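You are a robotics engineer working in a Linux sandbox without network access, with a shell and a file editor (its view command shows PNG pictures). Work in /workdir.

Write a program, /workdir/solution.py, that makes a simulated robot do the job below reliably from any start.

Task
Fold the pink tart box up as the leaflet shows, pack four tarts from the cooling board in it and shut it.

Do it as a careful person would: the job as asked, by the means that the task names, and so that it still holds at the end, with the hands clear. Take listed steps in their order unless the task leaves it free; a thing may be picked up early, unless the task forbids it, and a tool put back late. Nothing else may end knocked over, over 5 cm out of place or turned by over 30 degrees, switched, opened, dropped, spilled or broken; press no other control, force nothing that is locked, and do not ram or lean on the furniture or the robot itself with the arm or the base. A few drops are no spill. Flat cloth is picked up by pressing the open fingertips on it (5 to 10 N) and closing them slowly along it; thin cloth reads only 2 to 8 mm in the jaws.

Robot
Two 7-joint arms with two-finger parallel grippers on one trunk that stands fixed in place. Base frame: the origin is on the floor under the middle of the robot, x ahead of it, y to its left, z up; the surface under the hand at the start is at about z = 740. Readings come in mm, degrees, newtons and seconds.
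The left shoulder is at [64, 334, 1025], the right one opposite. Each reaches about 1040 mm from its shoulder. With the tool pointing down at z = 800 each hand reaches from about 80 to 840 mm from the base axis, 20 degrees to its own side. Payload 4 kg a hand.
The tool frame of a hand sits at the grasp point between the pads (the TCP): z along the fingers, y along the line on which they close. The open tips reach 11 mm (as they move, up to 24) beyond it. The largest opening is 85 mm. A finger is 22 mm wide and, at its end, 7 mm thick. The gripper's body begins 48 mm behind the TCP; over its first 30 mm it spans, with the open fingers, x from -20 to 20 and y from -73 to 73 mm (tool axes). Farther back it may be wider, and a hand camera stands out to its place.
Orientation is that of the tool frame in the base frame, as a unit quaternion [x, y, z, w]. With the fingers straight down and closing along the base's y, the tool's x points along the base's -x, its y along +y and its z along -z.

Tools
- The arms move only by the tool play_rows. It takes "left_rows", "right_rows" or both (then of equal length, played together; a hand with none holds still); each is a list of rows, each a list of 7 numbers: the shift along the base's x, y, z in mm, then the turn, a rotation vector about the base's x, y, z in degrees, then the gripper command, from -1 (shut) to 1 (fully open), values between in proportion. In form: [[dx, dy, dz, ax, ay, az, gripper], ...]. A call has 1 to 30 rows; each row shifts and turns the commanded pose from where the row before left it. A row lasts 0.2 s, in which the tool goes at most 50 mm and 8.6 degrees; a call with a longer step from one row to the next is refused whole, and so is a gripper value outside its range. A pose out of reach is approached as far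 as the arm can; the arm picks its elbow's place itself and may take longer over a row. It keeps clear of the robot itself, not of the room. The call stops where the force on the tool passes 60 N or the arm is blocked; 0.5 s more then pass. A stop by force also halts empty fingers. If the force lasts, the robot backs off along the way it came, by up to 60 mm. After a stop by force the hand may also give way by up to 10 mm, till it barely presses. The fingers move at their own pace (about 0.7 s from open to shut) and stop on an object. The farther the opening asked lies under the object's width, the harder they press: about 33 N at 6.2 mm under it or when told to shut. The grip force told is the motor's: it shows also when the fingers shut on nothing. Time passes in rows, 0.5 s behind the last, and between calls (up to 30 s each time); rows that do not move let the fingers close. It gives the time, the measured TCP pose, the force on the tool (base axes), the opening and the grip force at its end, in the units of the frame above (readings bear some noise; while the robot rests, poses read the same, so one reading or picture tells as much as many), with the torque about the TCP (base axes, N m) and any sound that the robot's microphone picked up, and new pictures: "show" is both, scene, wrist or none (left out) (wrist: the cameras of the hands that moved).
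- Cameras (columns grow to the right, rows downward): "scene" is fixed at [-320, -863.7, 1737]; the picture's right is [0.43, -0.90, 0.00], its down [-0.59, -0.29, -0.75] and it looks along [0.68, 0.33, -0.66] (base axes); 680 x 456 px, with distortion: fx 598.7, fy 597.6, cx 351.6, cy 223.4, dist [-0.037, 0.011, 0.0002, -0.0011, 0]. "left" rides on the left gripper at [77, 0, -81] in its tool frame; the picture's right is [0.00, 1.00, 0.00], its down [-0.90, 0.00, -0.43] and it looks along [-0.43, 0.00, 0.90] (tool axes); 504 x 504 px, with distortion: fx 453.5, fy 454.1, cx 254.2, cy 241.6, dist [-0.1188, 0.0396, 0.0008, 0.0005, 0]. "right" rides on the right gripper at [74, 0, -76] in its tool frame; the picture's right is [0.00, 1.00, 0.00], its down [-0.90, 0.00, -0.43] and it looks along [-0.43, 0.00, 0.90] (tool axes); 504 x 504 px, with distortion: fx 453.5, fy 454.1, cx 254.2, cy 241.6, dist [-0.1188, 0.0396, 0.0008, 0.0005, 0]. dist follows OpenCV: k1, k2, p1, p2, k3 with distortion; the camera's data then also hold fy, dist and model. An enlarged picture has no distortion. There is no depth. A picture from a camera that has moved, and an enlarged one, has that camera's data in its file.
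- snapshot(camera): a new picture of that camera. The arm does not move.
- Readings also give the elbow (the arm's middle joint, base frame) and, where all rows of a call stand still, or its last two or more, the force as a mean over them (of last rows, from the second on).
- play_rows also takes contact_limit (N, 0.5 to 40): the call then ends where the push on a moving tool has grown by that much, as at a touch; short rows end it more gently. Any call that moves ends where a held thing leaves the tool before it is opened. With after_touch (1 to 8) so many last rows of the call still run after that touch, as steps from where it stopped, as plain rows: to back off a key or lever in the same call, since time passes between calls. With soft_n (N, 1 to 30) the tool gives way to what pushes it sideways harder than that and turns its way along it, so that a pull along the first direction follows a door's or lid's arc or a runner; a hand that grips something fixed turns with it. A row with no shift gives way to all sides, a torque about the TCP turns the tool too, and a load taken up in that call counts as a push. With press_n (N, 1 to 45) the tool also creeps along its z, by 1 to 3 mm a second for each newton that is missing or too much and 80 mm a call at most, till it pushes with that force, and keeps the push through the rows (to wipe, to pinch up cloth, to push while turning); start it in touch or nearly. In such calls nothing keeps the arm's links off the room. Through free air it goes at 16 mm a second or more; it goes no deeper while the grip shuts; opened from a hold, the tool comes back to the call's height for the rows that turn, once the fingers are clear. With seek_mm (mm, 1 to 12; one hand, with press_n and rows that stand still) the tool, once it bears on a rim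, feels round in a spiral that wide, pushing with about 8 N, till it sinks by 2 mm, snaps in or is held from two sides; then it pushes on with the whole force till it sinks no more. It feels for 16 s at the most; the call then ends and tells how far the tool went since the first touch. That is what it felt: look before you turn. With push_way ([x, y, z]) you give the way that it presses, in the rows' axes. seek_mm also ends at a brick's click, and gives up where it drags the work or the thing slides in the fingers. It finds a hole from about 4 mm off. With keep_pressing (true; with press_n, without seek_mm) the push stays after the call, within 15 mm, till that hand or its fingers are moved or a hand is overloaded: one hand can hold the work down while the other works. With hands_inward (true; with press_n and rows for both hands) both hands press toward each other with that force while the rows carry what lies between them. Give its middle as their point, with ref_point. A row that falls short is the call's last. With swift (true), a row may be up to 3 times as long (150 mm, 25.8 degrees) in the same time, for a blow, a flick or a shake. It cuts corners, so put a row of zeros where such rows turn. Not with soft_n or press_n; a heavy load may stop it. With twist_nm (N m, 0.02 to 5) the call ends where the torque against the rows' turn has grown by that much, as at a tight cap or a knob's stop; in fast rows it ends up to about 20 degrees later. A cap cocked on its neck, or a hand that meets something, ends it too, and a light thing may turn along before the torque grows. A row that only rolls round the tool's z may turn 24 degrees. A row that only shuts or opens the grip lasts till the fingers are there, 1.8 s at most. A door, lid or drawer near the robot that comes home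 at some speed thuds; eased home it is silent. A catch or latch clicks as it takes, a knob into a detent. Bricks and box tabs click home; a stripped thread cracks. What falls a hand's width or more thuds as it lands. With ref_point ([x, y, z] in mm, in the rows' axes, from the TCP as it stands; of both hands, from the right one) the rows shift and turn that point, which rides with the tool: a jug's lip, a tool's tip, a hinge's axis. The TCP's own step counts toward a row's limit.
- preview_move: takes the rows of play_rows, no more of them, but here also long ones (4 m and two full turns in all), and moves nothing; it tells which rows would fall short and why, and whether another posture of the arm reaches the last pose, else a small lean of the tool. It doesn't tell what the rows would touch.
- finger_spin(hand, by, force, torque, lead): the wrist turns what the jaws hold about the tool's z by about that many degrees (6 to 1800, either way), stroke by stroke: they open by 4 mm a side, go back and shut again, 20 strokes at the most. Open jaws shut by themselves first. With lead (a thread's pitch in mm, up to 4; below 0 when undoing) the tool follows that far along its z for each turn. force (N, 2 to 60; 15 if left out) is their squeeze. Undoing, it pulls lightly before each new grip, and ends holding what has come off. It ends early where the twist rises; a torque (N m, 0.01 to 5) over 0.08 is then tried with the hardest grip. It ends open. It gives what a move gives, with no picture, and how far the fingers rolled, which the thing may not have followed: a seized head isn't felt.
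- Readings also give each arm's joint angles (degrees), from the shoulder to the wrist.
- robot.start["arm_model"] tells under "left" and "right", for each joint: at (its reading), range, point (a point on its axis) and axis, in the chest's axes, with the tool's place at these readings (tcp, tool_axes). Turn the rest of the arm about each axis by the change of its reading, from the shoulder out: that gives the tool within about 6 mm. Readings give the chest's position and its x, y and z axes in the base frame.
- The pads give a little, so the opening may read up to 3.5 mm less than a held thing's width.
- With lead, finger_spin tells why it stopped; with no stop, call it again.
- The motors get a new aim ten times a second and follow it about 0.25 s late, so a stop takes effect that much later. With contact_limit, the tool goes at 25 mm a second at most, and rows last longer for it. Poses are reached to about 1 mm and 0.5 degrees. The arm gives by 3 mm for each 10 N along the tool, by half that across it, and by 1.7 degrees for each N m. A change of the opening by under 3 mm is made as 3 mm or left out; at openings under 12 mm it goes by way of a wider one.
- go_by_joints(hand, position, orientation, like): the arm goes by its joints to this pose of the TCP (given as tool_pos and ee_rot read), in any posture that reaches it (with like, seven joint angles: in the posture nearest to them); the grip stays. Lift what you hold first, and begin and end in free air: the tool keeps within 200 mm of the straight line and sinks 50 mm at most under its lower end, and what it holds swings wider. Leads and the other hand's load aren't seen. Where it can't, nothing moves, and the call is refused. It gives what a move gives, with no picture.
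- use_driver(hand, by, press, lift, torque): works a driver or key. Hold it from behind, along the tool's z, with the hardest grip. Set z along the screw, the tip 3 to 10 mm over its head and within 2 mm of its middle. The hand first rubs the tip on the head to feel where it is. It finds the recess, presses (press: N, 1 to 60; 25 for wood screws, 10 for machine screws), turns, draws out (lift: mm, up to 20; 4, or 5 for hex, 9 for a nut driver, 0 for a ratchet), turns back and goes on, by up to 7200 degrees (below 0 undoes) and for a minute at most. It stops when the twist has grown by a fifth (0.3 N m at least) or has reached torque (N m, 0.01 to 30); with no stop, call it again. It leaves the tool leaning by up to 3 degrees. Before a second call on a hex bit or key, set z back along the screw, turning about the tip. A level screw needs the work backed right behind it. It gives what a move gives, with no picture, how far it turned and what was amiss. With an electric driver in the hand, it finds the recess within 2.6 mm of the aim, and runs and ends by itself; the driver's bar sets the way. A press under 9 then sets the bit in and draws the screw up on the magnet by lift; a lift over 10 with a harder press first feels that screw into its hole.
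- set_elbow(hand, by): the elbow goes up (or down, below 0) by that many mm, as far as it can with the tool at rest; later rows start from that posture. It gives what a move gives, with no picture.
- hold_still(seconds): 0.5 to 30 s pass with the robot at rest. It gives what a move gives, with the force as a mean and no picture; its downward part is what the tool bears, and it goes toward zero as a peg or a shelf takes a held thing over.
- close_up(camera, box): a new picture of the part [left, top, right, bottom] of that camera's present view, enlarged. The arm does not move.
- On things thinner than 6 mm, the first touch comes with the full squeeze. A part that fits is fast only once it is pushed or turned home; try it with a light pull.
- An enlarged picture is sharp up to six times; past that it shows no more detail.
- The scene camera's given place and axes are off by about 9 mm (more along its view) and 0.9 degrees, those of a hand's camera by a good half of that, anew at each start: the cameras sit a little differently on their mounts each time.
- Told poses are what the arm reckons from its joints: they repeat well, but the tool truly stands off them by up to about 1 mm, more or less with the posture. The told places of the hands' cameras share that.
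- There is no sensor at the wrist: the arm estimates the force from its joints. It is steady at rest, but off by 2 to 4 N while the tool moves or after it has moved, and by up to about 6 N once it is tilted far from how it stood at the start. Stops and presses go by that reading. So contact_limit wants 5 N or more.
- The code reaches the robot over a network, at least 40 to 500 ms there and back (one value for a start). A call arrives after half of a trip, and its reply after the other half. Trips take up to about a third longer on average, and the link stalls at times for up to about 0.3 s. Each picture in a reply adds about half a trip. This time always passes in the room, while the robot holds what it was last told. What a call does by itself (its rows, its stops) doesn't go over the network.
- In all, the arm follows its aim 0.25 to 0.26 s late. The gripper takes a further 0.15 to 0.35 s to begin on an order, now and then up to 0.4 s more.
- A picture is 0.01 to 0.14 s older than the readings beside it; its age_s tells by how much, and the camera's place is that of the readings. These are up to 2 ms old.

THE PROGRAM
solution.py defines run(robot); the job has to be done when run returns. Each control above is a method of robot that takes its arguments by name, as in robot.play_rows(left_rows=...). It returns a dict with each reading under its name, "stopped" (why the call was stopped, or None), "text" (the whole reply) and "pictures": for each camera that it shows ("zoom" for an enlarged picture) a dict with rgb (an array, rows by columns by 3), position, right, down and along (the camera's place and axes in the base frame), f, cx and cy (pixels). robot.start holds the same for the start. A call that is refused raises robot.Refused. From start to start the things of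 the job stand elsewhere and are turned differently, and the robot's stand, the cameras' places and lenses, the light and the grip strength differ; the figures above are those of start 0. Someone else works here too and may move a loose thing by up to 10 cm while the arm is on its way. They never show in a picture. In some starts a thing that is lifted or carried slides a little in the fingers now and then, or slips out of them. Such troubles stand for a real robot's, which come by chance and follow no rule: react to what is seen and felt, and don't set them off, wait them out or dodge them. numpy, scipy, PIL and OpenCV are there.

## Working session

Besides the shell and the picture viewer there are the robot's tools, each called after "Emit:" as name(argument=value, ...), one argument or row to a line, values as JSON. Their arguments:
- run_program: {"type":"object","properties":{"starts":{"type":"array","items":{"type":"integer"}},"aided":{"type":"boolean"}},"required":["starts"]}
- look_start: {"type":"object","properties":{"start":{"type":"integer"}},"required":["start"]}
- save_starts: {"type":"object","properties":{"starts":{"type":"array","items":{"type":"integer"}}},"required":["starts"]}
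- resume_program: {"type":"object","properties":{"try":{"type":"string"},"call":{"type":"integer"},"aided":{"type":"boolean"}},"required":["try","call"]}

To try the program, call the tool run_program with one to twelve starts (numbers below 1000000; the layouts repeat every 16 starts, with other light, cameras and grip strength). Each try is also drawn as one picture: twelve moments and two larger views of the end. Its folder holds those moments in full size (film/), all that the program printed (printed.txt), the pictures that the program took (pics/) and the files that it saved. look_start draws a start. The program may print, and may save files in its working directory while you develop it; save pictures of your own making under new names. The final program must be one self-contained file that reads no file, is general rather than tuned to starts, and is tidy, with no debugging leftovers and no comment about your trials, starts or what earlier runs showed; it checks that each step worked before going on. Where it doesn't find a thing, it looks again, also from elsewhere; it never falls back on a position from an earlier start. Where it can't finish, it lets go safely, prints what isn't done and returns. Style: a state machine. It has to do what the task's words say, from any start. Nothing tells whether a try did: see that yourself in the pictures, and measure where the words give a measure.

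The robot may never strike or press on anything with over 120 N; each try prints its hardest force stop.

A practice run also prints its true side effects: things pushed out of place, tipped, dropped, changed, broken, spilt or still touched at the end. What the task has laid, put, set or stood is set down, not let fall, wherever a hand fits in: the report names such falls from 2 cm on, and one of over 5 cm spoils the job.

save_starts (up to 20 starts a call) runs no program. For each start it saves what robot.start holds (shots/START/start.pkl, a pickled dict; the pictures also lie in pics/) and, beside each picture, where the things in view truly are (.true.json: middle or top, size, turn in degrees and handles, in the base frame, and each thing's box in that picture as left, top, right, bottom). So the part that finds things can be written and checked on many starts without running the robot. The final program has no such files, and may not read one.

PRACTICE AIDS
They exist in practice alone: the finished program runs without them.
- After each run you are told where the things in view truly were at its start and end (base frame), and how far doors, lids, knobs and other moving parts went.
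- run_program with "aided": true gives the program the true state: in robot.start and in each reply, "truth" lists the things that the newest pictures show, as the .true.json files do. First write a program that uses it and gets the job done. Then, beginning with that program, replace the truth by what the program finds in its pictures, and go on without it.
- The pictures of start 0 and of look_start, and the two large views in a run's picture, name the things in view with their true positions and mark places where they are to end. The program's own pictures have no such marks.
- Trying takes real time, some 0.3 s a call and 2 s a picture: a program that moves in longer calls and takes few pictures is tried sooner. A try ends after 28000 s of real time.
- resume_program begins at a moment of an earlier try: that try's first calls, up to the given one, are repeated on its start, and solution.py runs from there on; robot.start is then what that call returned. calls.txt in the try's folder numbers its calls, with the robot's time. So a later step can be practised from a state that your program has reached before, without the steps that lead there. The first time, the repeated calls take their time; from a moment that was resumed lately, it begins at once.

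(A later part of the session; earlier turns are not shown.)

```bash
cd /workdir && sed -n 1,420p src/e_job.py
```

```text
# --------------------------------------------------------------------------------- the job

CAMERA, GAZE = vec(75, 0, -78), vec(-0.43, 0, 0.9)
SPRING_BACK = 0.6
Fold = namedtuple('Fold', 'least rest peak')
FOLDS = {'side': Fold(85, 90, 154), 'front ear': Fold(77, 83, 146), 'back ear': Fold(88, 93, 162),
         'wing': Fold(91, 96, 162), 'flap': Fold(56, 65, 115)}
LATCHED = {'front wall': 90.0, 'wall top': 84.0, 'inner wall': 96.0, 'left side': 90.0,
           'right side': 90.0, 'left front ear': 90.0, 'right front ear': 90.0}
ROLL_WAY = [((-150, 62), (-178, 28)), ((-100, 70), (-128, 36)), ((-56, 69), (-84, 35)),
            ((-45, 52), (-83, 33)), ((-43, 32), (-83, 25)), ((-50, 18), (-84, 18)),
            ((-56, 7), (-84, 7)), ((-66, 7), (-84, 7))]
TART_TOP, BOARD = 16.0, 10.0
TART_GRIP, LOW_CARRY, HIGH_CARRY = 47.0, 34 + TART_TOP, 52 + TART_TOP
SLOTS = [vec(x, y, CARD + TART_TOP) for x, y in ((32, -32), (-32, 32), (-32, -32), (32, 32))]
AGAIN = {'survey': 'find_box', 'place_box': 'find_box', 'calibrate': 'place_box',
         'find_tart': 'check_box', 'pick_tart': 'check_box',
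         'place_tart': 'check_box', 'stow_box': 'shut_lid'}


def nearest_to(rays):
    """The point nearest to these (eye, direction) rays, and by how much it misses them."""
    across = [np.eye(3) - np.outer(way, way) for _, way in rays]
    point = np.linalg.solve(sum(across), sum(part @ eye for part, (eye, _) in zip(across, rays)))
    return point, max(np.linalg.norm(part @ (point - eye)) for part, (eye, _) in zip(across, rays))


def lid_front(lid):
    """With the back wall upright, as (y, z): the front end of the lid's outer face, the lid's
    direction and its inward normal."""
    along, inward = vec(*cos_sin(90 + lid)), vec(*cos_sin(180 + lid))
    return vec(81.5, 44.7) + along * PANELS['lid'].length - inward * CARD / 2, along, inward


def straddling(lid, ahead):
    """Fingertip places astride the lid's front fold: one on the lid, one against the flap."""
    front, along, inward = lid_front(lid)
    return front + along * (ahead - 37.5), front + along * ahead + inward * 19


def pressing(lid, rise):
    """Fingertip places with one tip on the lid and the other lifted clear in front."""
    on_lid = straddling(lid, -9)[0]
    return on_lid, on_lid + vec(*cos_sin(180 - rise)) * 42


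def mount_spreads(camera):
    return {(camera, k): spread for k, spread in enumerate((5, 5, 10, 0.7, 0.7, 0.7))}


class Job:
    """The states of the job. Each one returns the name of the next or raises Failure."""

    def __init__(self, robot):
        self.robot, self.readings = robot, dict(robot.start)
        self.left, self.right = (Arm(robot, self.readings, side) for side in ('left', 'right'))
        self.sight = Sight(740.0)
        self.state = self.sight.state
        self.table = None
        self.after_placing, self.rubs = 'calibrate', Counter()
        self.board = self.tart = self.slot = self.carrier = self.in_hand = None

    @property
    def box(self):
        return self.sight.box

    # ---- looking

    def picture(self, camera):
        picture = self.robot.snapshot(camera=camera)['pictures'][camera]
        view = View(camera, picture, [corners for arm in (self.left, self.right)
                                      for corners in arm.outline(whole=arm.side != camera)])
        view.mount(self.state)
        return view

    def picture_of(self, arm, target, distance, roll=0, tilt=25):
        """A picture of a base frame point from a distance, the tool rolled and tilted about so."""
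        home = arm.homeward(BASE, target)

        def pose(lean):
            axes = tool(lean[0], home + lean[1], home + 180 + roll)
            return Pose(target - axes @ (CAMERA + distance * GAZE), axes, WIDE)

        leans = itertools.product(range(0, 61, 5), roll * np.linspace(0, 1, 5))
        arm.travel(BASE, pose(min(leans, key=lambda lean: (
            abs(lean[0] - tilt) + 0.2 * abs(lean[1] - roll) + 3 * arm.strain(BASE, [pose(lean)], 670)))))
        return self.picture(arm.side)

    def upright(self, points, camera=180):
        """Axes for the right hand, as upright as its reach to these box frame points allows."""
        home = self.right.homeward(self.box, vec(*points[0]))
        return self.right.stance(self.box, points, (0, 0, 26), (home, home, home), camera)

    def station(self, arm, y):
        """The pose from which a hand looks at the box round y, clear of the other hand."""
        if arm is self.right:
            point = vec(-65, y, 200)
            axes = self.upright([point])
        else:
            point = vec(115, y, 185)
            axes = arm.stance(self.box, [point], (45, 35, 55), (0, -35, 25))
        return backed(Pose(point, axes, WIDE), TIP)

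    def look(self, arm, y, *scans):
        """Look at the box from the hand's station, and from elsewhere if it is not seen there."""
        arm.rise(self.box, 130)
        for shift in (0, 70, -70):
            arm.travel(self.box, self.station(arm, y + shift))
            view = self.picture(arm.side)
            if self.sight.track(view, *scans):
                break
        else:
            raise Astray('the box was not recognised')
        for holder in (self.left, self.right):
            if holder.holding:
                position, axes, _ = holder.pose(self.box)
                if np.linalg.norm((position + lowest_point(axes))[:2] - holder.holding) > 14:
                    raise Failure('the box has slid under the holding fingers')
        return view

    def calibrate_on(self, views, spread):
        """Fit the box's place and the cameras' mounts to several views."""
        before, free = dict(self.state), {'x': spread, 'y': spread, 'yaw': spread / 3}
        for view in views:
            free.update(mount_spreads(view.camera))
        if min(self.sight.fit(views, free, (24, 16, 10, 6, 3, 2, 2))) < 0.5:
            self.state.clear()
            self.state.update(before)
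            raise Failure('the views of the box disagree')

    def other(self, arm):
        return self.left if arm is self.right else self.right

    def park(self, arm):
        if arm is self.left:
            point = vec(190, -70, 150)
            axes = arm.stance(self.box, [point], (40, 20, 55), (0, -20, 40))
        else:
            point = vec(-40, 150, 270)
            axes = self.upright([point])
        if np.linalg.norm(arm.pose(self.box).position - point) > 20:
            arm.rise(self.box, 130)
            arm.travel(self.box, Pose(point, axes))

    def approach(self, arm, frame, way):
        """Travel to the first of these poses, in a posture from which the others are in reach."""
        if not arm.reaches(frame, way):
            self.park(arm)
            if not arm.reaches(frame, way):
                arm.turn_wrist_over()
        arm.travel(frame, way[0])

    def stand_aside(self):
        """Take the left hand away from the table."""
        arm, point = self.left, vec(300, 150, self.state['z'] + 310)
        if np.linalg.norm(arm.pose().position - point) > 20:
            aside = Pose(point, tool(20, arm.homeward(BASE, point)))
            if self.table is None:
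                arm.travel(BASE, aside)
            else:
                self.approach(arm, BASE, [aside])

    def edge_at(self, y):
        """The box frame x of the table's edge at this y."""
        inside, further = self.table.frame.from_base(self.box.to_base([(0, y, 0), (1, y, 0)]))[:, 0]
        return -inside / (further - inside)

    def placed_within(self, tolerance):
        return all(abs(self.edge_at(y) - OVERHANG_EDGE) < tolerance for y in (-130, 130))

    # ---- touching

    def probe(self, frame, pose):
        """Lower the shut right fingers onto the surface that they would just touch in this pose.
        Returns its height in the base frame."""
        arm = self.right
        arm.move(frame, [shifted(pose, 0, 0, 9)])
        for depth in (3, 7, 11):
            arm.move(frame, [shifted(pose, 0, 0, -depth), PAUSE], step=6)
            found = arm.pose(frame)
            if found.position[2] > pose.position[2] - depth + 1.2:
                return frame.origin[2] + found.position[2] + (TIP_CORNERS @ found.axes.T)[:, 2].min()
        raise Failure('the fingers found no surface')

    def touch_table(self, frame, pose):
        """Returns the height in this frame at which the right fingers meet the bare table."""
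        height = self.probe(frame, pose)
        if height > self.state['z'] + 2:
            raise Failure('the fingers came down on something')
        return height - frame.origin[2]

    def hold(self, arm, x, y, toward=0):
        """Press the card onto the table with shut fingers, and keep pressing."""
        if arm.holding == (x, y):
            return
        self.park(self.other(arm))
        self.look(arm, y)
        if not self.placed_within(18):
            raise Astray('the box has left its place at the edge')
        points = [(x, y, 0), (x, y, 90)]
        if arm is self.right:
            axes, force = self.upright(points), 28
        else:
            headings = toward, toward - 10, toward + 10
            axes, force = arm.stance(self.box, points, (40, 34, 50), headings), 32
        spot = Pose(vec(x, y, CARD) - lowest_point(axes), axes, 0)
        self.approach(arm, self.box, [shifted(spot, 0, 0, 90), spot])
        self.press_down(arm, spot, force)
        arm.holding = x, y

    def press_down(self, arm, spot, force):
        box = self.box
        if arm.move(box, [shifted(spot, 0, 0, 2.5)], contact_limit=10):
            raise Failure('the holding fingers met something on their way down')
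        press = dict(press_n=force, push_way=[0, 0, -1], keep_pressing=True)
        before = arm.force(box)
        arm.move(box, [PAUSE] * 6, **press)
        drag = (arm.force(box) - before) * (0.35, 0.35, 0)
        arm.move(BASE, [Pose(arm.position + box.axes @ drag), PAUSE, PAUSE], **press)
        arm.settle()
        if abs(arm.pose(box).position[2] - spot.position[2]) > 5:
            raise Failure('the holding fingers are not on the card')

    def overfold(self, arm, crease, axes, start, peak):
        """Carry a panel on to its peak angle, making up for the arm's give, and let it set."""
        box, radius = self.box, crease.length - 7
        way = [crease.touch(axes, angle, radius) for angle in np.arange(peak, start, -8.0)[::-1]]
        give = crease.directions(peak)[1] * (0.62, 0.62, 0.33)
        force = 4.0
        arm.move(box, way + [shifted(way[-1], *(give * force))], step=10)
        for _ in range(4):
            force = np.clip(force + 1.5 * (peak - crease.angle_at(arm.pose(box))), 0, 22)
            arm.move(box, [shifted(way[-1], *(give * force)), PAUSE, PAUSE])
        arm.wait(3)
        back = [crease.touch(axes, peak - less, radius) for less in (15, 35, 55, 70)]
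        arm.move(box, back + [shifted(back[-1], *(crease.out * 25 + UP * 50))])

    def fold(self, name, arm, y, stroke, *also):
        """Repeat a stroke, each time further, until the panel is seen to rest where it should."""
        least, rest, peak = next(fold for kind, fold in FOLDS.items() if name.endswith(kind))
        scans = [{hinge: np.arange(-55 if 'ear' in hinge else 0, 125, 3)} for hinge in (name, *also)]
        for attempt in range(5):
            angle = self.state[name]
            if angle >= least:
                return
            if attempt == 4:
                raise Failure(f'the {name} does not stay folded')
            if attempt and angle > least - 25:
                peak = min(peak + (rest - angle) / SPRING_BACK, 172)
            stroke(name, angle, peak)
            self.state[name] = rest
            self.look(arm, y, *scans)

    def lift_from_below(self, name, angle, peak):
        """The left hand folds a panel that overhangs the table."""
        arm, box, panel = self.left, self.box, PANELS[name]
        x, y = panel.hinge[0], panel.hinge[1] - 10
        crease = Crease((x, y, CARD / 2), panel.out, UP, panel.length)
        axes = arm.stance(box, [(x - 30, y, 20), (x + 75, y, -10), (x + 75, y, 80)],
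                          (50, 46, 56), (0, -35, 25))
        start = angle - (10 if angle < 20 else 20)
        under = crease.touch(axes, start, panel.length - 8)._replace(opening=0)
        self.approach(arm, box, [shifted(under, 40, 0, 90), shifted(under, 30, 0, 0), under,
                                 crease.touch(axes, peak, panel.length - 7)])
        if arm.move(box, [shifted(under, 30, 0, 0)]) or arm.move(box, [under], contact_limit=10):
            raise Failure(f'the finger could not get under the {name}')
        self.overfold(arm, crease, axes, start, peak)

    def lift_by_edge(self, name, angle, peak):
        """The right hand rubs a flat panel's edge up off the table, then folds the panel on."""
        arm, box, panel = self.right, self.box, PANELS[name]
        along = np.abs(np.cross(panel.out, UP))
        first, second = {'left side': (40, -45), 'left wing': (200, 238), 'flap': (-10, -20)}[name]
        foot, out, length = panel.hinge * np.abs(panel.out), panel.out, panel.length
        axes = self.upright([foot + along * first + out * (length + 20)], bearing(out))
        floor = 0.0

        def at_edge(place, reach, z):
            corners = TIP_CORNERS @ axes.T
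            position = foot + along * (place - corners.mean(0) @ along)
            return Pose(position + out * (reach - (corners @ out).min())
                        + UP * (z + floor - corners[:, 2].min()), axes, 0)

        def on_arc(place, degrees, squeeze, sink=0):
            c, s = cos_sin(degrees)
            return at_edge(place, length * c - squeeze, length * s - 1 - degrees / 15 - sink)

        if angle < 14:
            arm.travel(box, at_edge(first, length + 8, 175))
            floor = self.touch_table(box, at_edge(first, length + 8, 0))
            most = min(11 + 2 * self.rubs[name], 15)
            self.rubs[name] += 1
            arm.move(box, [at_edge(first, length + 8, -2), on_arc(first, 0, 1, 1),
                           on_arc(first, 0, most, 1), PAUSE], step=5)
            way = [on_arc(first, a, np.interp(a, (18, 40), (most, 7))) for a in (3, 7, 12, 18, 24, 32, 40, 48)]
            arm.move(box, way + [PAUSE], step=8)
            slipped = (arm.pose(box).position - way[-1].position) @ out < 2
            arm.move(box, [at_edge(first, length + 8, 0.7 * length)])
            if slipped:
                return arm.rise(box, 190)
        axes = self.upright([foot + along * second + out * (length + 20)], bearing(out))
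        if angle >= 14:
            arm.travel(box, at_edge(second, length + 8, 175))
        arm.move(box, [at_edge(second, length + 8, 0.7 * length), at_edge(second, length + 8, 6)])
        arm.move(box, [on_arc(second, a, 3, 6.5) for a in range(24, 73, 8)], step=10)
        crease = Crease(foot + along * second + UP * CARD / 2, out, UP, length)
        self.overfold(arm, crease, axes, 88, peak)
        arm.rise(box, 190)

    def swing_ear(self, name, angle, peak):
        """The right hand swings an ear of a standing side inward."""
        arm, box, panel = self.right, self.box, PANELS[name]
        sign, z = np.sign(panel.hinge[0]), 17
        x = sign * (76.4 + z / np.tan(np.radians(self.state[panel.parent])))
        crease = Crease((x, panel.hinge[1], z), panel.out, (-sign, 0, 0), panel.length, top=44)
        angles = np.linspace(angle - 25, peak, 20)
        rough = [crease.touch(tool(), a, panel.length - 12).position - UP * TIP for a in angles]
        axes = self.upright([min(rough, key=sum) + UP * 40, *rough])
        way = [crease.touch(axes, a, panel.length - 12)._replace(opening=0) for a in angles]
        arm.travel(box, shifted(way[0], 0, 0, 150))
        arm.move(box, [shifted(way[0], 0, 0, 35)])
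        if arm.move(box, way[:1], contact_limit=8):
            raise Failure(f'the finger came down on the {name}')
        arm.move(box, way[1:], step=20)
        arm.wait(5)
        back = [crease.touch(axes, a, panel.length - 12) for a in np.linspace(peak, 60, 6)[1:]]
        arm.move(box, back + [shifted(back[-1], 0, 0, 150)])

    def raise_wall(self, name, seconds):
        """The left hand lifts the front or back wall upright by its overhanging end."""
        arm, box, panel = self.left, self.box, PANELS[name]
        front, y = name == 'front wall', panel.hinge[1]
        radii, ends, length = ((50, 36), (63, 52), 94) if front else ((32, 30), (68, 62), 44)
        leans = ((50, 46, 56), (0, -10, 30)) if front else ((58, 54, 62), (15, -10, 20))
        outermost = max(ends[0], self.edge_at(y + panel.out[1] * radii[0]) + 17)
        axes = arm.stance(box, [(ends[1], y, 35), (outermost + 45, y + panel.out[1] * radii[0], 0),
                                (outermost + 45, y + panel.out[1] * radii[0], 80)], *leans)

        def at(angle):
            x = np.interp(angle, (25, 60), (outermost, ends[1]))
            crease = Crease((x, y, CARD / 2), panel.out, UP, length, right=77)
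            return crease.touch(axes, angle, np.interp(angle, (0, 60), radii))._replace(opening=0)

        self.approach(arm, box, [shifted(at(0), 50, 0, 90), shifted(at(-8), 40, 0, 0), at(-8), at(90)])
        arm.move(box, [shifted(at(-8), 40, 0, 0)])
        if arm.move(box, [at(-8)], contact_limit=10):
            raise Failure(f'the finger could not get under the {name}')
        arm.move(box, [at(angle) for angle in np.linspace(0, 94.5, 14)], step=9)
        arm.wait(seconds)
        arm.move(box, [at(70), at(45), at(20), shifted(at(20), 50, 0, 0), shifted(at(20), 50, 0, 90)])
        self.state.update({name: 50.0} if front else {name: 35.0, 'lid': -11.0})

    def lean_jaws(self, places, x, lean, most):
        """The least lean from the one given with which the left jaws reach all these places."""
        return min(range(lean, most + 1, 2), key=lambda tried: tried + 3 * self.left.strain(
            self.box, [jaws(*place, x, tried) for place in places]))

    # ---- tarts

    @staticmethod
    def tart_pose(top, axes, opening=None):
        """The pose that has the fingertips round a tart, low on its wall."""
        share = np.degrees(np.arccos(min(-axes[2, 2], 1))) / 45
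        grip = vec(-3 * share, 0, tip_length(50) - 10.5 + 2.5 * share)
        return Pose(top - UP * 0.5 - axes @ grip, axes, opening)

    def grasp(self, top):
        """The hand that reaches a tart with the least tilt: (effort, arm, tilt, heading)."""
        options = []
        for arm, tilt in itertools.product((self.right, self.left), range(0, 55, 2)):
            toward = arm.homeward(BASE, top)
            pose = self.tart_pose(top, tool(tilt, toward))
            strain = arm.strain(BASE, [pose, shifted(pose, 0, 0, 40)], 705)
            effort = tilt + strain + 2 * (arm is self.left) + np.linalg.norm(top - arm.shoulder) / 200
            options.append((effort, arm, tilt, toward))
        return min(options, key=lambda option: option[0])

    def carry(self, *way, step=20):
        """Move the held tart's top through these base frame places with the tool in these axes."""
        poses = [Pose(place - axes @ self.in_hand, axes) for place, axes, _ in way]
        self.carrier.move(BASE, poses + [PAUSE], step, swing=6)

    def see_held_tart(self):
        arm = self.carrier
        position, axes, _ = arm.pose()
        top = position + axes @ self.in_hand
        seen = [found for _, found in find_tarts(self.picture(arm.side), top, 12, 1.0)
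                if np.linalg.norm(found - top) < 14]
        if not seen:
            self.carrier = None
            raise Failure('the tart is not in the fingers')
        self.in_hand = (seen[0] - position) @ axes

    # ---- states

    def find_box(self):
        self.stand_aside()
        views = []
        for spot in (None, (560, -450), (620, -100), (620, 200), (400, -650)):
            if spot is not None:
                views.append(self.picture_of(self.right, vec(*spot, self.state['z']), 520, tilt=35))
            scene = self.picture('scene')
            self.state.update(x=600.0, y=-200.0, yaw=0.0)
            if self.sight.locate([scene, *views], 560, range(0, 360, 4)) > 0.45:
                return 'survey' if self.table is None else 'place_box'
        raise Failure('the box was not found')

    def survey(self):
        """Feel the table's height through the blank, calibrate the right camera and map the table."""
        arm = self.right
        views = [self.picture_of(arm, self.box.to_base((30, 70, 0)), 470)]
        if self.sight.locate(views, 140, range(-40, 41, 2)) < 0.45:
            raise Failure('the box is not where it was seen')
        box, axes = self.box, self.upright([(20, 55, 0), (20, 55, 60)])
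        spot = Pose(vec(20, 55, CARD) - lowest_point(axes), axes, 0)
        arm.travel(box, shifted(spot, 0, 0, 50))
        arm.move(box, [shifted(spot, 0, 0, -40)], step=3, contact_limit=7)
        self.state['z'] = self.probe(box, arm.pose(box)._replace(opening=0)) - CARD
```

```bash
cd /workdir && sed -n 420,780p src/e_job.py
```

```text
        self.state['z'] = self.probe(box, arm.pose(box)._replace(opening=0)) - CARD
        arm.rise(box, 120)
        for x, y, distance, roll in ((0, 0, 310, 75), (40, -170, 450, 0), (40, 260, 450, 0),
                                     (0, 110, 310, -75)):
            views.append(self.picture_of(arm, self.box.to_base((x, y, 0)), distance, roll))
        self.calibrate_on(views, 15)
        self.table = Table(self.sight, views)
        return 'place_box'

    def place_box(self):
        arm = self.right
        self.stand_aside()
        for count in range(16):
            view = self.picture_of(arm, self.box.to_base((0, 55, 0)), 400)
            if not self.sight.track(view):
                raise Failure('the box was lost while it was pushed')
            pusher = Pusher(self.sight, self.table, arm)
            if self.placed_within(6 + count / 3) and abs(pusher.place[0].imag - pusher.goal) < 14 + 2 * count:
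                return self.after_placing
            push = pusher.plan()
            frame = Frame((*self.table.frame.origin[:2], self.state['z']), self.table.frame.yaw)
            start = Pose(push.start - lowest_point(push.axes), push.axes, 0)
            arm.travel(frame, shifted(start, 0, 0, 70))
            z = self.touch_table(frame, start) - 0.7 if push.start[0] < 0 else -7
            end = shifted(start, *(push.direction * push.length + UP * z))
            arm.move(frame, [shifted(start, 0, 0, z)])
            arm.move(frame, [end, PAUSE], step=8)
            arm.move(frame, [shifted(end, *(-10 * push.direction + UP * lift)) for lift in (1, 70)])
            self.state['x'], self.state['y'], _ = frame.to_base(push.result[0])
            self.state['yaw'] = frame.yaw + push.result[1]
        raise Failure('the box could not be pushed to the edge')

    def calibrate(self):
        views = [self.picture_of(self.right, self.box.to_base((0, y, 0)), 300, roll, 10)
                 for y, roll in ((110, -75), (-20, 75), (0, -30))]
        self.park(self.right)
        for y in (-50, 40):
            self.left.travel(self.box, self.station(self.left, y))
            views.append(self.picture('left'))
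        self.park(self.left)
        self.calibrate_on(views, 3)
        return 'fold_right_side'

    def fold_right_side(self):
        self.hold(self.right, -25, 20)
        self.look(self.left, -20)
        self.fold('right side', self.left, -20, self.lift_from_below, 'right front ear', 'right back ear')
        return 'fold_left_side'

    def fold_left_side(self):
        self.hold(self.left, 5, 45, toward=15)
        self.look(self.right, 0)
        self.fold('left side', self.right, 0, self.lift_by_edge, 'left front ear', 'left back ear')
        for ear in ('left front ear', 'right front ear'):
            self.fold(ear, self.right, -20, self.swing_ear)
        return 'fold_back_ears'

    def fold_back_ears(self):
        self.hold(self.left, 5, -45, toward=-25)
        self.look(self.right, 20)
        for ear in ('left back ear', 'right back ear'):
            self.fold(ear, self.right, 20, self.swing_ear)
        return 'roll_front'

    def roll_front(self):
        arm = self.left
        self.hold(self.right, -20, 30)
        self.look(arm, -60)
        if self.state['front wall'] < 20:
            self.raise_wall('front wall', 4)
            self.look(arm, -60, {'front wall': np.arange(0, 90, 2)})
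        if self.state['front wall'] < 20:
            raise Failure('the front wall did not rise')
        box, lean = self.box, self.lean_jaws(ROLL_WAY, 20, 30, 42)
        way = [jaws(*place, 20, lean) for place in ROLL_WAY]
        arm.clicks = 0
        self.approach(arm, box, [shifted(way[0], 70, -30, 25), *way])
        arm.move(box, [shifted(way[0], 0, -25, 20), way[0]])
        arm.move(box, way[1:4], step=8, swing=5)
        for pose in way[4:]:
            arm.move(box, [pose, PAUSE, PAUSE], step=6, swing=5)
        arm.move(box, [shifted(way[-1], 0, -3, 0)._replace(opening=0)] + [PAUSE] * 3)
        for rock, width in ((6, 18), (10, 14), (4, 10), (0, 10)):
            pose = jaws(vec(-84, 8) + vec(*cos_sin(rock)) * width, (-84, 8), 20, lean)
            arm.move(box, [pose._replace(opening=0)] + [PAUSE] * 3, step=3, swing=2)
        arm.move(box, [Pose(opening=35), PAUSE, PAUSE, shifted(pose, 20, 0, 70)._replace(opening=35)])
        axes = arm.stance(box, [(0, -78, 47), (0, -78, 80)], (30, 24, 46), (0, -20, 20))
        for x in (0, -41, 41):
            seat = Pose(vec(x, -78, 47) - lowest_point(axes), axes, 0)
            arm.travel(box, shifted(seat, 0, 0, 30))
            arm.move(box, [seat])
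            arm.move(box, [PAUSE] * 10, press_n=14, push_way=[0, 0, -1])
            arm.rise(box, 110)
            if arm.clicks >= 2:
                break
        self.state.update(LATCHED)
        self.look(arm, -40, {'front wall': np.arange(30, 91, 5), 'wall top': (42, 84),
                             'inner wall': (32, 64, 96)})
        if self.state['front wall'] < 83:
            raise Failure('the tabs did not catch in their slots')
        self.state.update(LATCHED)
        return 'fold_back_wall'

    def fold_back_wall(self):
        self.hold(self.right, -20, -25)
        self.look(self.left, 110)
        self.raise_wall('back wall', 1)
        self.look(self.left, 110, {'back wall': np.arange(0, 70, 1)})
        if self.state['back wall'] < 12:
            raise Failure('the back wall did not rise')
        return 'fold_lid'

    def fold_lid(self):
        self.hold(self.right, -20, -25)
        arm, box, radius = self.left, self.box, 88
        axes = arm.stance(box, [(5, 170, 0), (5, 110, 110)], (40, 34, 52), (-5, -30, 10))
        way = [Pose(vec(5, 81.5, CARD) + vec(0, *cos_sin(angle)) * radius - lowest_point(axes), axes, 0)
               for angle in np.linspace(75, 0, 11)]
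        self.approach(arm, box, [shifted(way[0], 60, 0, 50), *way[::5]])
        arm.move(box, way[:1])
        arm.move(box, way[1:-1], step=12)
        self.press_down(arm, way[-1], 32)
        self.state['back wall'] = self.state['lid'] = 0.0
        self.right.rise(box, 200)
        self.look(self.right, 200)
        for name in ('left wing', 'flap'):
            self.fold(name, self.right, 200, self.lift_by_edge)
        self.state.update({'back wall': 7.0, 'lid': -9.0})
        return 'fold_right_wing'

    def fold_right_wing(self):
        self.hold(self.right, -20, 215)
        self.look(self.left, 190)
        self.fold('right wing', self.left, 190, self.lift_from_below)
        return 'raise_lid'

    def raise_lid(self):
        self.hold(self.right, -20, -25)
        self.look(self.left, 110)
        self.raise_wall('back wall', 5)
        self.look(self.left, 80, {'back wall': np.arange(0, 70, 1)})
        if self.state['back wall'] < 25:
            raise Failure('the lid did not stay up')
        return 'check_box'

    def check_box(self):
        """See which places in the box are filled, and choose the next one."""
        self.park(self.left)
        view = self.look(self.right, 0)
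        inside = [self.box.from_base(top)
                  for _, top in find_tarts(view, self.box.to_base((0, 0, CARD + TART_TOP)), 60)]
        inside = [top for top in inside if np.abs(top[:2]).max() < 62]
        if len(inside) >= 4:
            return 'shut_lid'
        free = [slot for slot in SLOTS if all(np.linalg.norm(slot - top) > 51 for top in inside)]
        if not free:
            raise Failure('the tarts in the box leave no room for the next')
        self.slot = free[0]
        return 'find_tart'

    def find_tart(self):
        """Choose a tart. The nearest is kept for the last place, where the tool cannot lean."""
        level = UP * (BOARD + TART_TOP)
        middle = self.box.origin + level

        def outside(view):
            tops = [top for _, top in find_tarts(view, middle, 600, 2.0)]
            return [top for top in tops if np.abs(self.box.from_base(top)[:2]).max() > 95]

        def guesses():
            if self.board is not None:
                yield self.board
            self.park(self.right)
            yield from outside(self.picture('scene'))[:2]
            yield from self.box.to_base(level + [(-40, -300, 0), (-220, -260, 0), (-220, -60, 0)])

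        for guess in guesses():
            tops = outside(self.picture_of(self.right, guess, 420, tilt=20))
            if tops:
                tops.sort(key=lambda top: self.grasp(top)[0])
                self.board, self.tart = np.mean(tops, 0), tops[min(1, len(tops) - 1)]
                return 'pick_tart'
        raise Failure('no tart was found')

    def pick_tart(self):
        _, arm, tilt, toward = self.grasp(self.tart)
        self.park(self.other(arm))
        axes, top, rays = tool(tilt, toward), self.tart, []
        for side in (-55, 0):
            pose = backed(self.tart_pose(top, axes, 70), 80)
            self.approach(arm, BASE, [shifted(pose, *(axes[:, 1] * side + UP * 25)), backed(pose, -80)])
            view = self.picture(arm.side)
            seen = [found for _, found in find_tarts(view, top, 45)]
            if not seen:
                raise Failure('the tart is no longer there')
            top = min(seen, key=lambda found: np.linalg.norm(found - top))
            rays.append((view.eye, unit(top - view.eye)))
        top, gap = nearest_to(rays)
        if gap > 2.5 or not -4 < top[2] - self.state['z'] - TART_TOP < BOARD + 5:
            raise Failure('the tart moved while it was looked at')
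        pose = self.tart_pose(top, axes, 70)
        arm.move(BASE, [shifted(pose, 0, 0, 30)])
        if arm.move(BASE, [pose, PAUSE], contact_limit=7):
            raise Failure('the fingers came down on something')
        self.carrier = arm
        arm.move(BASE, [Pose(opening=TART_GRIP), PAUSE, PAUSE])
        self.in_hand = (top - pose.position) @ axes
        self.carry(Pose(vec(*top[:2], self.state['z'] + LOW_CARRY), axes), step=10)
        self.see_held_tart()
        return 'place_tart'

    def place_tart(self):
        arm, box, slot = self.carrier, self.box, self.slot
        here = arm.pose(box)
        top = here.position + here.axes @ self.in_hand
        lean = 45 if slot[0] * slot[1] > 0 else bearing(-slot)
        axes = turn(UP * wrap(lean + 180 - bearing(here.axes[:, 0]))) @ here.axes
        shares = np.linspace(0, 1, 200)
        line = top + shares[:, None] * (slot - top)
        gate = line[np.argmax(np.abs(line[:, :2]).max(1) < 118)]
        spin = turn_vector(axes @ here.axes.T)
        self.carry(Pose(box.to_base((*gate[:2], LOW_CARRY)), box.axes @ turn(spin / 2) @ here.axes))
        self.see_held_tart()
        self.carry(Pose(box.to_base((*gate[:2], HIGH_CARRY)), box.axes @ turn(spin / 2) @ here.axes),
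                   Pose(box.to_base((*slot[:2], HIGH_CARRY)), box.axes @ axes))
        self.see_held_tart()
        self.carry(Pose(box.to_base(slot + UP * 25), box.axes @ axes))
        self.carry(Pose(box.to_base(slot + UP), box.axes @ axes), step=6)
        arm.move(box, [Pose(opening=58), PAUSE, PAUSE])
        self.carrier = None
        arm.rise(box, 130)
        return 'check_box'

    def shut_lid(self):
        left, right, box = self.left, self.right, self.box
        self.park(right)
        places = (-60, 29), (-96, 29)
        pinch = jaws(*places, 44, self.lean_jaws([places], 44, 55, 61))
        self.approach(left, box, [backed(pinch, 60), pinch])
        left.move(box, [pinch, Pose(opening=0), PAUSE])
        if not 5 < left.read('width') < 16:
            raise Failure('the front wall is not between the fingers')
        axes, back, lid = tool(20, 90, 180), self.state['back wall'], self.state['lid']

        def pushing(back, lid):
            out = vec(0, *cos_sin(back))
            hinge = vec(-35, 81.5, CARD / 2) + out * PANELS['back wall'].length
            crease = Crease(hinge, out, (0, -out[2], out[1]), 155)
            return crease.touch(axes, lid, np.interp(lid, (0, 60), (135, 105)))._replace(opening=0)

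        right.travel(box, shifted(pushing(back - 8, lid), 0, 20, 130))
        right.move(box, [shifted(pushing(back - 8, lid), 0, 20, 0)])
        right.move(box, [pushing(angle, lid) for angle in np.linspace(back, 90, 12)], step=20)
        right.move(box, [pushing(90, angle) for angle in np.linspace(min(lid, 50), 50, 10)], step=15)
        left.move(box, [Pose(opening=24), PAUSE, PAUSE, backed(pinch, 80)._replace(opening=24)])
        right.move(box, [pushing(90, angle) for angle in (55, 59, 63)], step=10)
        self.state.update({'back wall': 90.0, 'lid': 60.0})
        lean = self.lean_jaws([straddling(62, 16), straddling(81.5, -9), pressing(90, 8)], 35, 35, 47)
        first = jaws(*straddling(62, 16), 35, lean)
        left.travel(box, backed(first, 60))
        left.move(box, [backed(first, 10)])
        left.move(box, [first], step=8)
        prop = tool(15, 90)
        prop = Pose(vec(0, 84.5, 28) - prop @ vec(11, 0, tip_length(WIDE)), prop, WIDE)
        right.move(box, [shifted(pushing(90, 63), 0, 25, 40), Pose(prop.position + (-35, 45, 110))])
        right.travel(box, shifted(prop, 0, 45, 80))
        right.move(box, [shifted(prop, 0, 20, 0)])
        right.move(box, [prop], step=8)
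        left.move(box, [jaws(*straddling(*at), 35, lean) for at in ((62, 4), (65, -9))] + [PAUSE], step=5)
        left.move(box, [jaws(*straddling(at, -9), 35, lean) for at in (70, 74, 78, 81.5)] + [PAUSE], step=6)
        left.move(box, [jaws(*pressing(*at), 35, lean) for at in ((81.5, -5), (82, 8))] + [PAUSE],
                  step=6, swing=5)
        for angle in (86, 90):
            left.move(box, [jaws(*pressing(angle, 8), 35, lean), PAUSE, PAUSE], step=6)
        left.wait(5)
        left.rise(box, 110)
        right.move(box, [shifted(prop, 0, 25, 0), shifted(prop, 0, 25, 170)])
        self.state.update({'back wall': 88.0, 'lid': 91.0, 'flap': 86.0})
        return 'stow_box'

    def stow_box(self):
        """Check that the lid stays shut, and push the box wholly onto the table."""
        arm = self.left
        self.park(self.right)
        for _ in range(4):
            self.look(arm, 0, {'back wall': np.arange(40, 93, 4), 'lid': np.arange(0, 97, 4)})
            if self.state['back wall'] < 82 or self.state['back wall'] + self.state['lid'] < 176:
                raise Failure('the lid is not shut')
            box, lack = self.box, 90 - min(self.edge_at(-84), self.edge_at(84))
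            if lack < 9:
                return 'done'
            y = np.clip(self.edge_at(-84) - self.edge_at(84), -30, 30)
            axes = arm.stance(box, [(78 - lack, y, 23), (110, y, 80)], (50, 46, 56), (0, -15, 15))
            wall = Crease((76.4, y, CARD / 2), (1, 0, 0), UP, 44).touch(axes, 90, 23)._replace(opening=0)
            self.approach(arm, box, [shifted(wall, 25, 0, 60), wall, shifted(wall, -lack, 0, 0)])
            arm.move(box, [shifted(wall, 12, 0, 0)])
            arm.move(box, [shifted(wall, -lack, 0, 0), PAUSE], step=6)
            arm.move(box, [shifted(wall, 15 - lack, 0, 0), shifted(wall, 25 - lack, 0, 70)])
            self.state['x'], self.state['y'], _ = box.to_base((-lack, 0, 0))
        raise Failure('the box could not be pushed back from the edge')

    # ---- the machine

    def withdraw(self, arm):
        """Set down what a hand holds and take it out of the work."""
        arm.settle()
        if arm is self.carrier:
            self.carrier = None
            position, axes, _ = arm.pose(self.box)
            height = (position + axes @ self.in_hand)[2] - TART_TOP
            arm.move(self.box, [Pose(position - UP * height)], contact_limit=5)
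            arm.move(self.box, [Pose(opening=58), PAUSE, PAUSE])
        elif not arm.holding:
            if 3 < arm.read('width') < 25:
                arm.move(BASE, [Pose(opening=32), PAUSE])
            if arm.pose(self.box).position[2] < 120:
                arm.move(BASE, [backed(Pose(arm.position, arm.axes), 60)], step=15)
        arm.rise(self.box, 200)

    def recover(self):
        """Take both hands out of the work, the holding one last, and then park them."""
        arms = sorted((self.left, self.right), key=lambda arm: arm.holding is not None)
        actions = [(self.withdraw, arm) for arm in arms]
        if self.table is not None:
            actions += [(self.park, self.right), (self.park, self.left)]
        for action, arm in actions:
            try:
                action(arm)
            except (Failure, self.robot.Refused) as failure:
                print(f'While letting go: {failure}')

    def step(self, state):
        return getattr(self, state)()

    def run(self, state='find_box'):
        failures = Counter()
        while state != 'done':
            try:
                state = self.step(state)
            except (Failure, self.robot.Refused) as failure:
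                print(f'{state}: {failure}')
                failures[state] += 1
                self.recover()
                if failures[state] > 3:
                    print('Not done')
                    return
                if isinstance(failure, Astray):
                    self.after_placing, state = state, 'place_box'
                else:
                    state = AGAIN.get(state, state)
        self.recover()


def run(robot):
    Job(robot).run()
```

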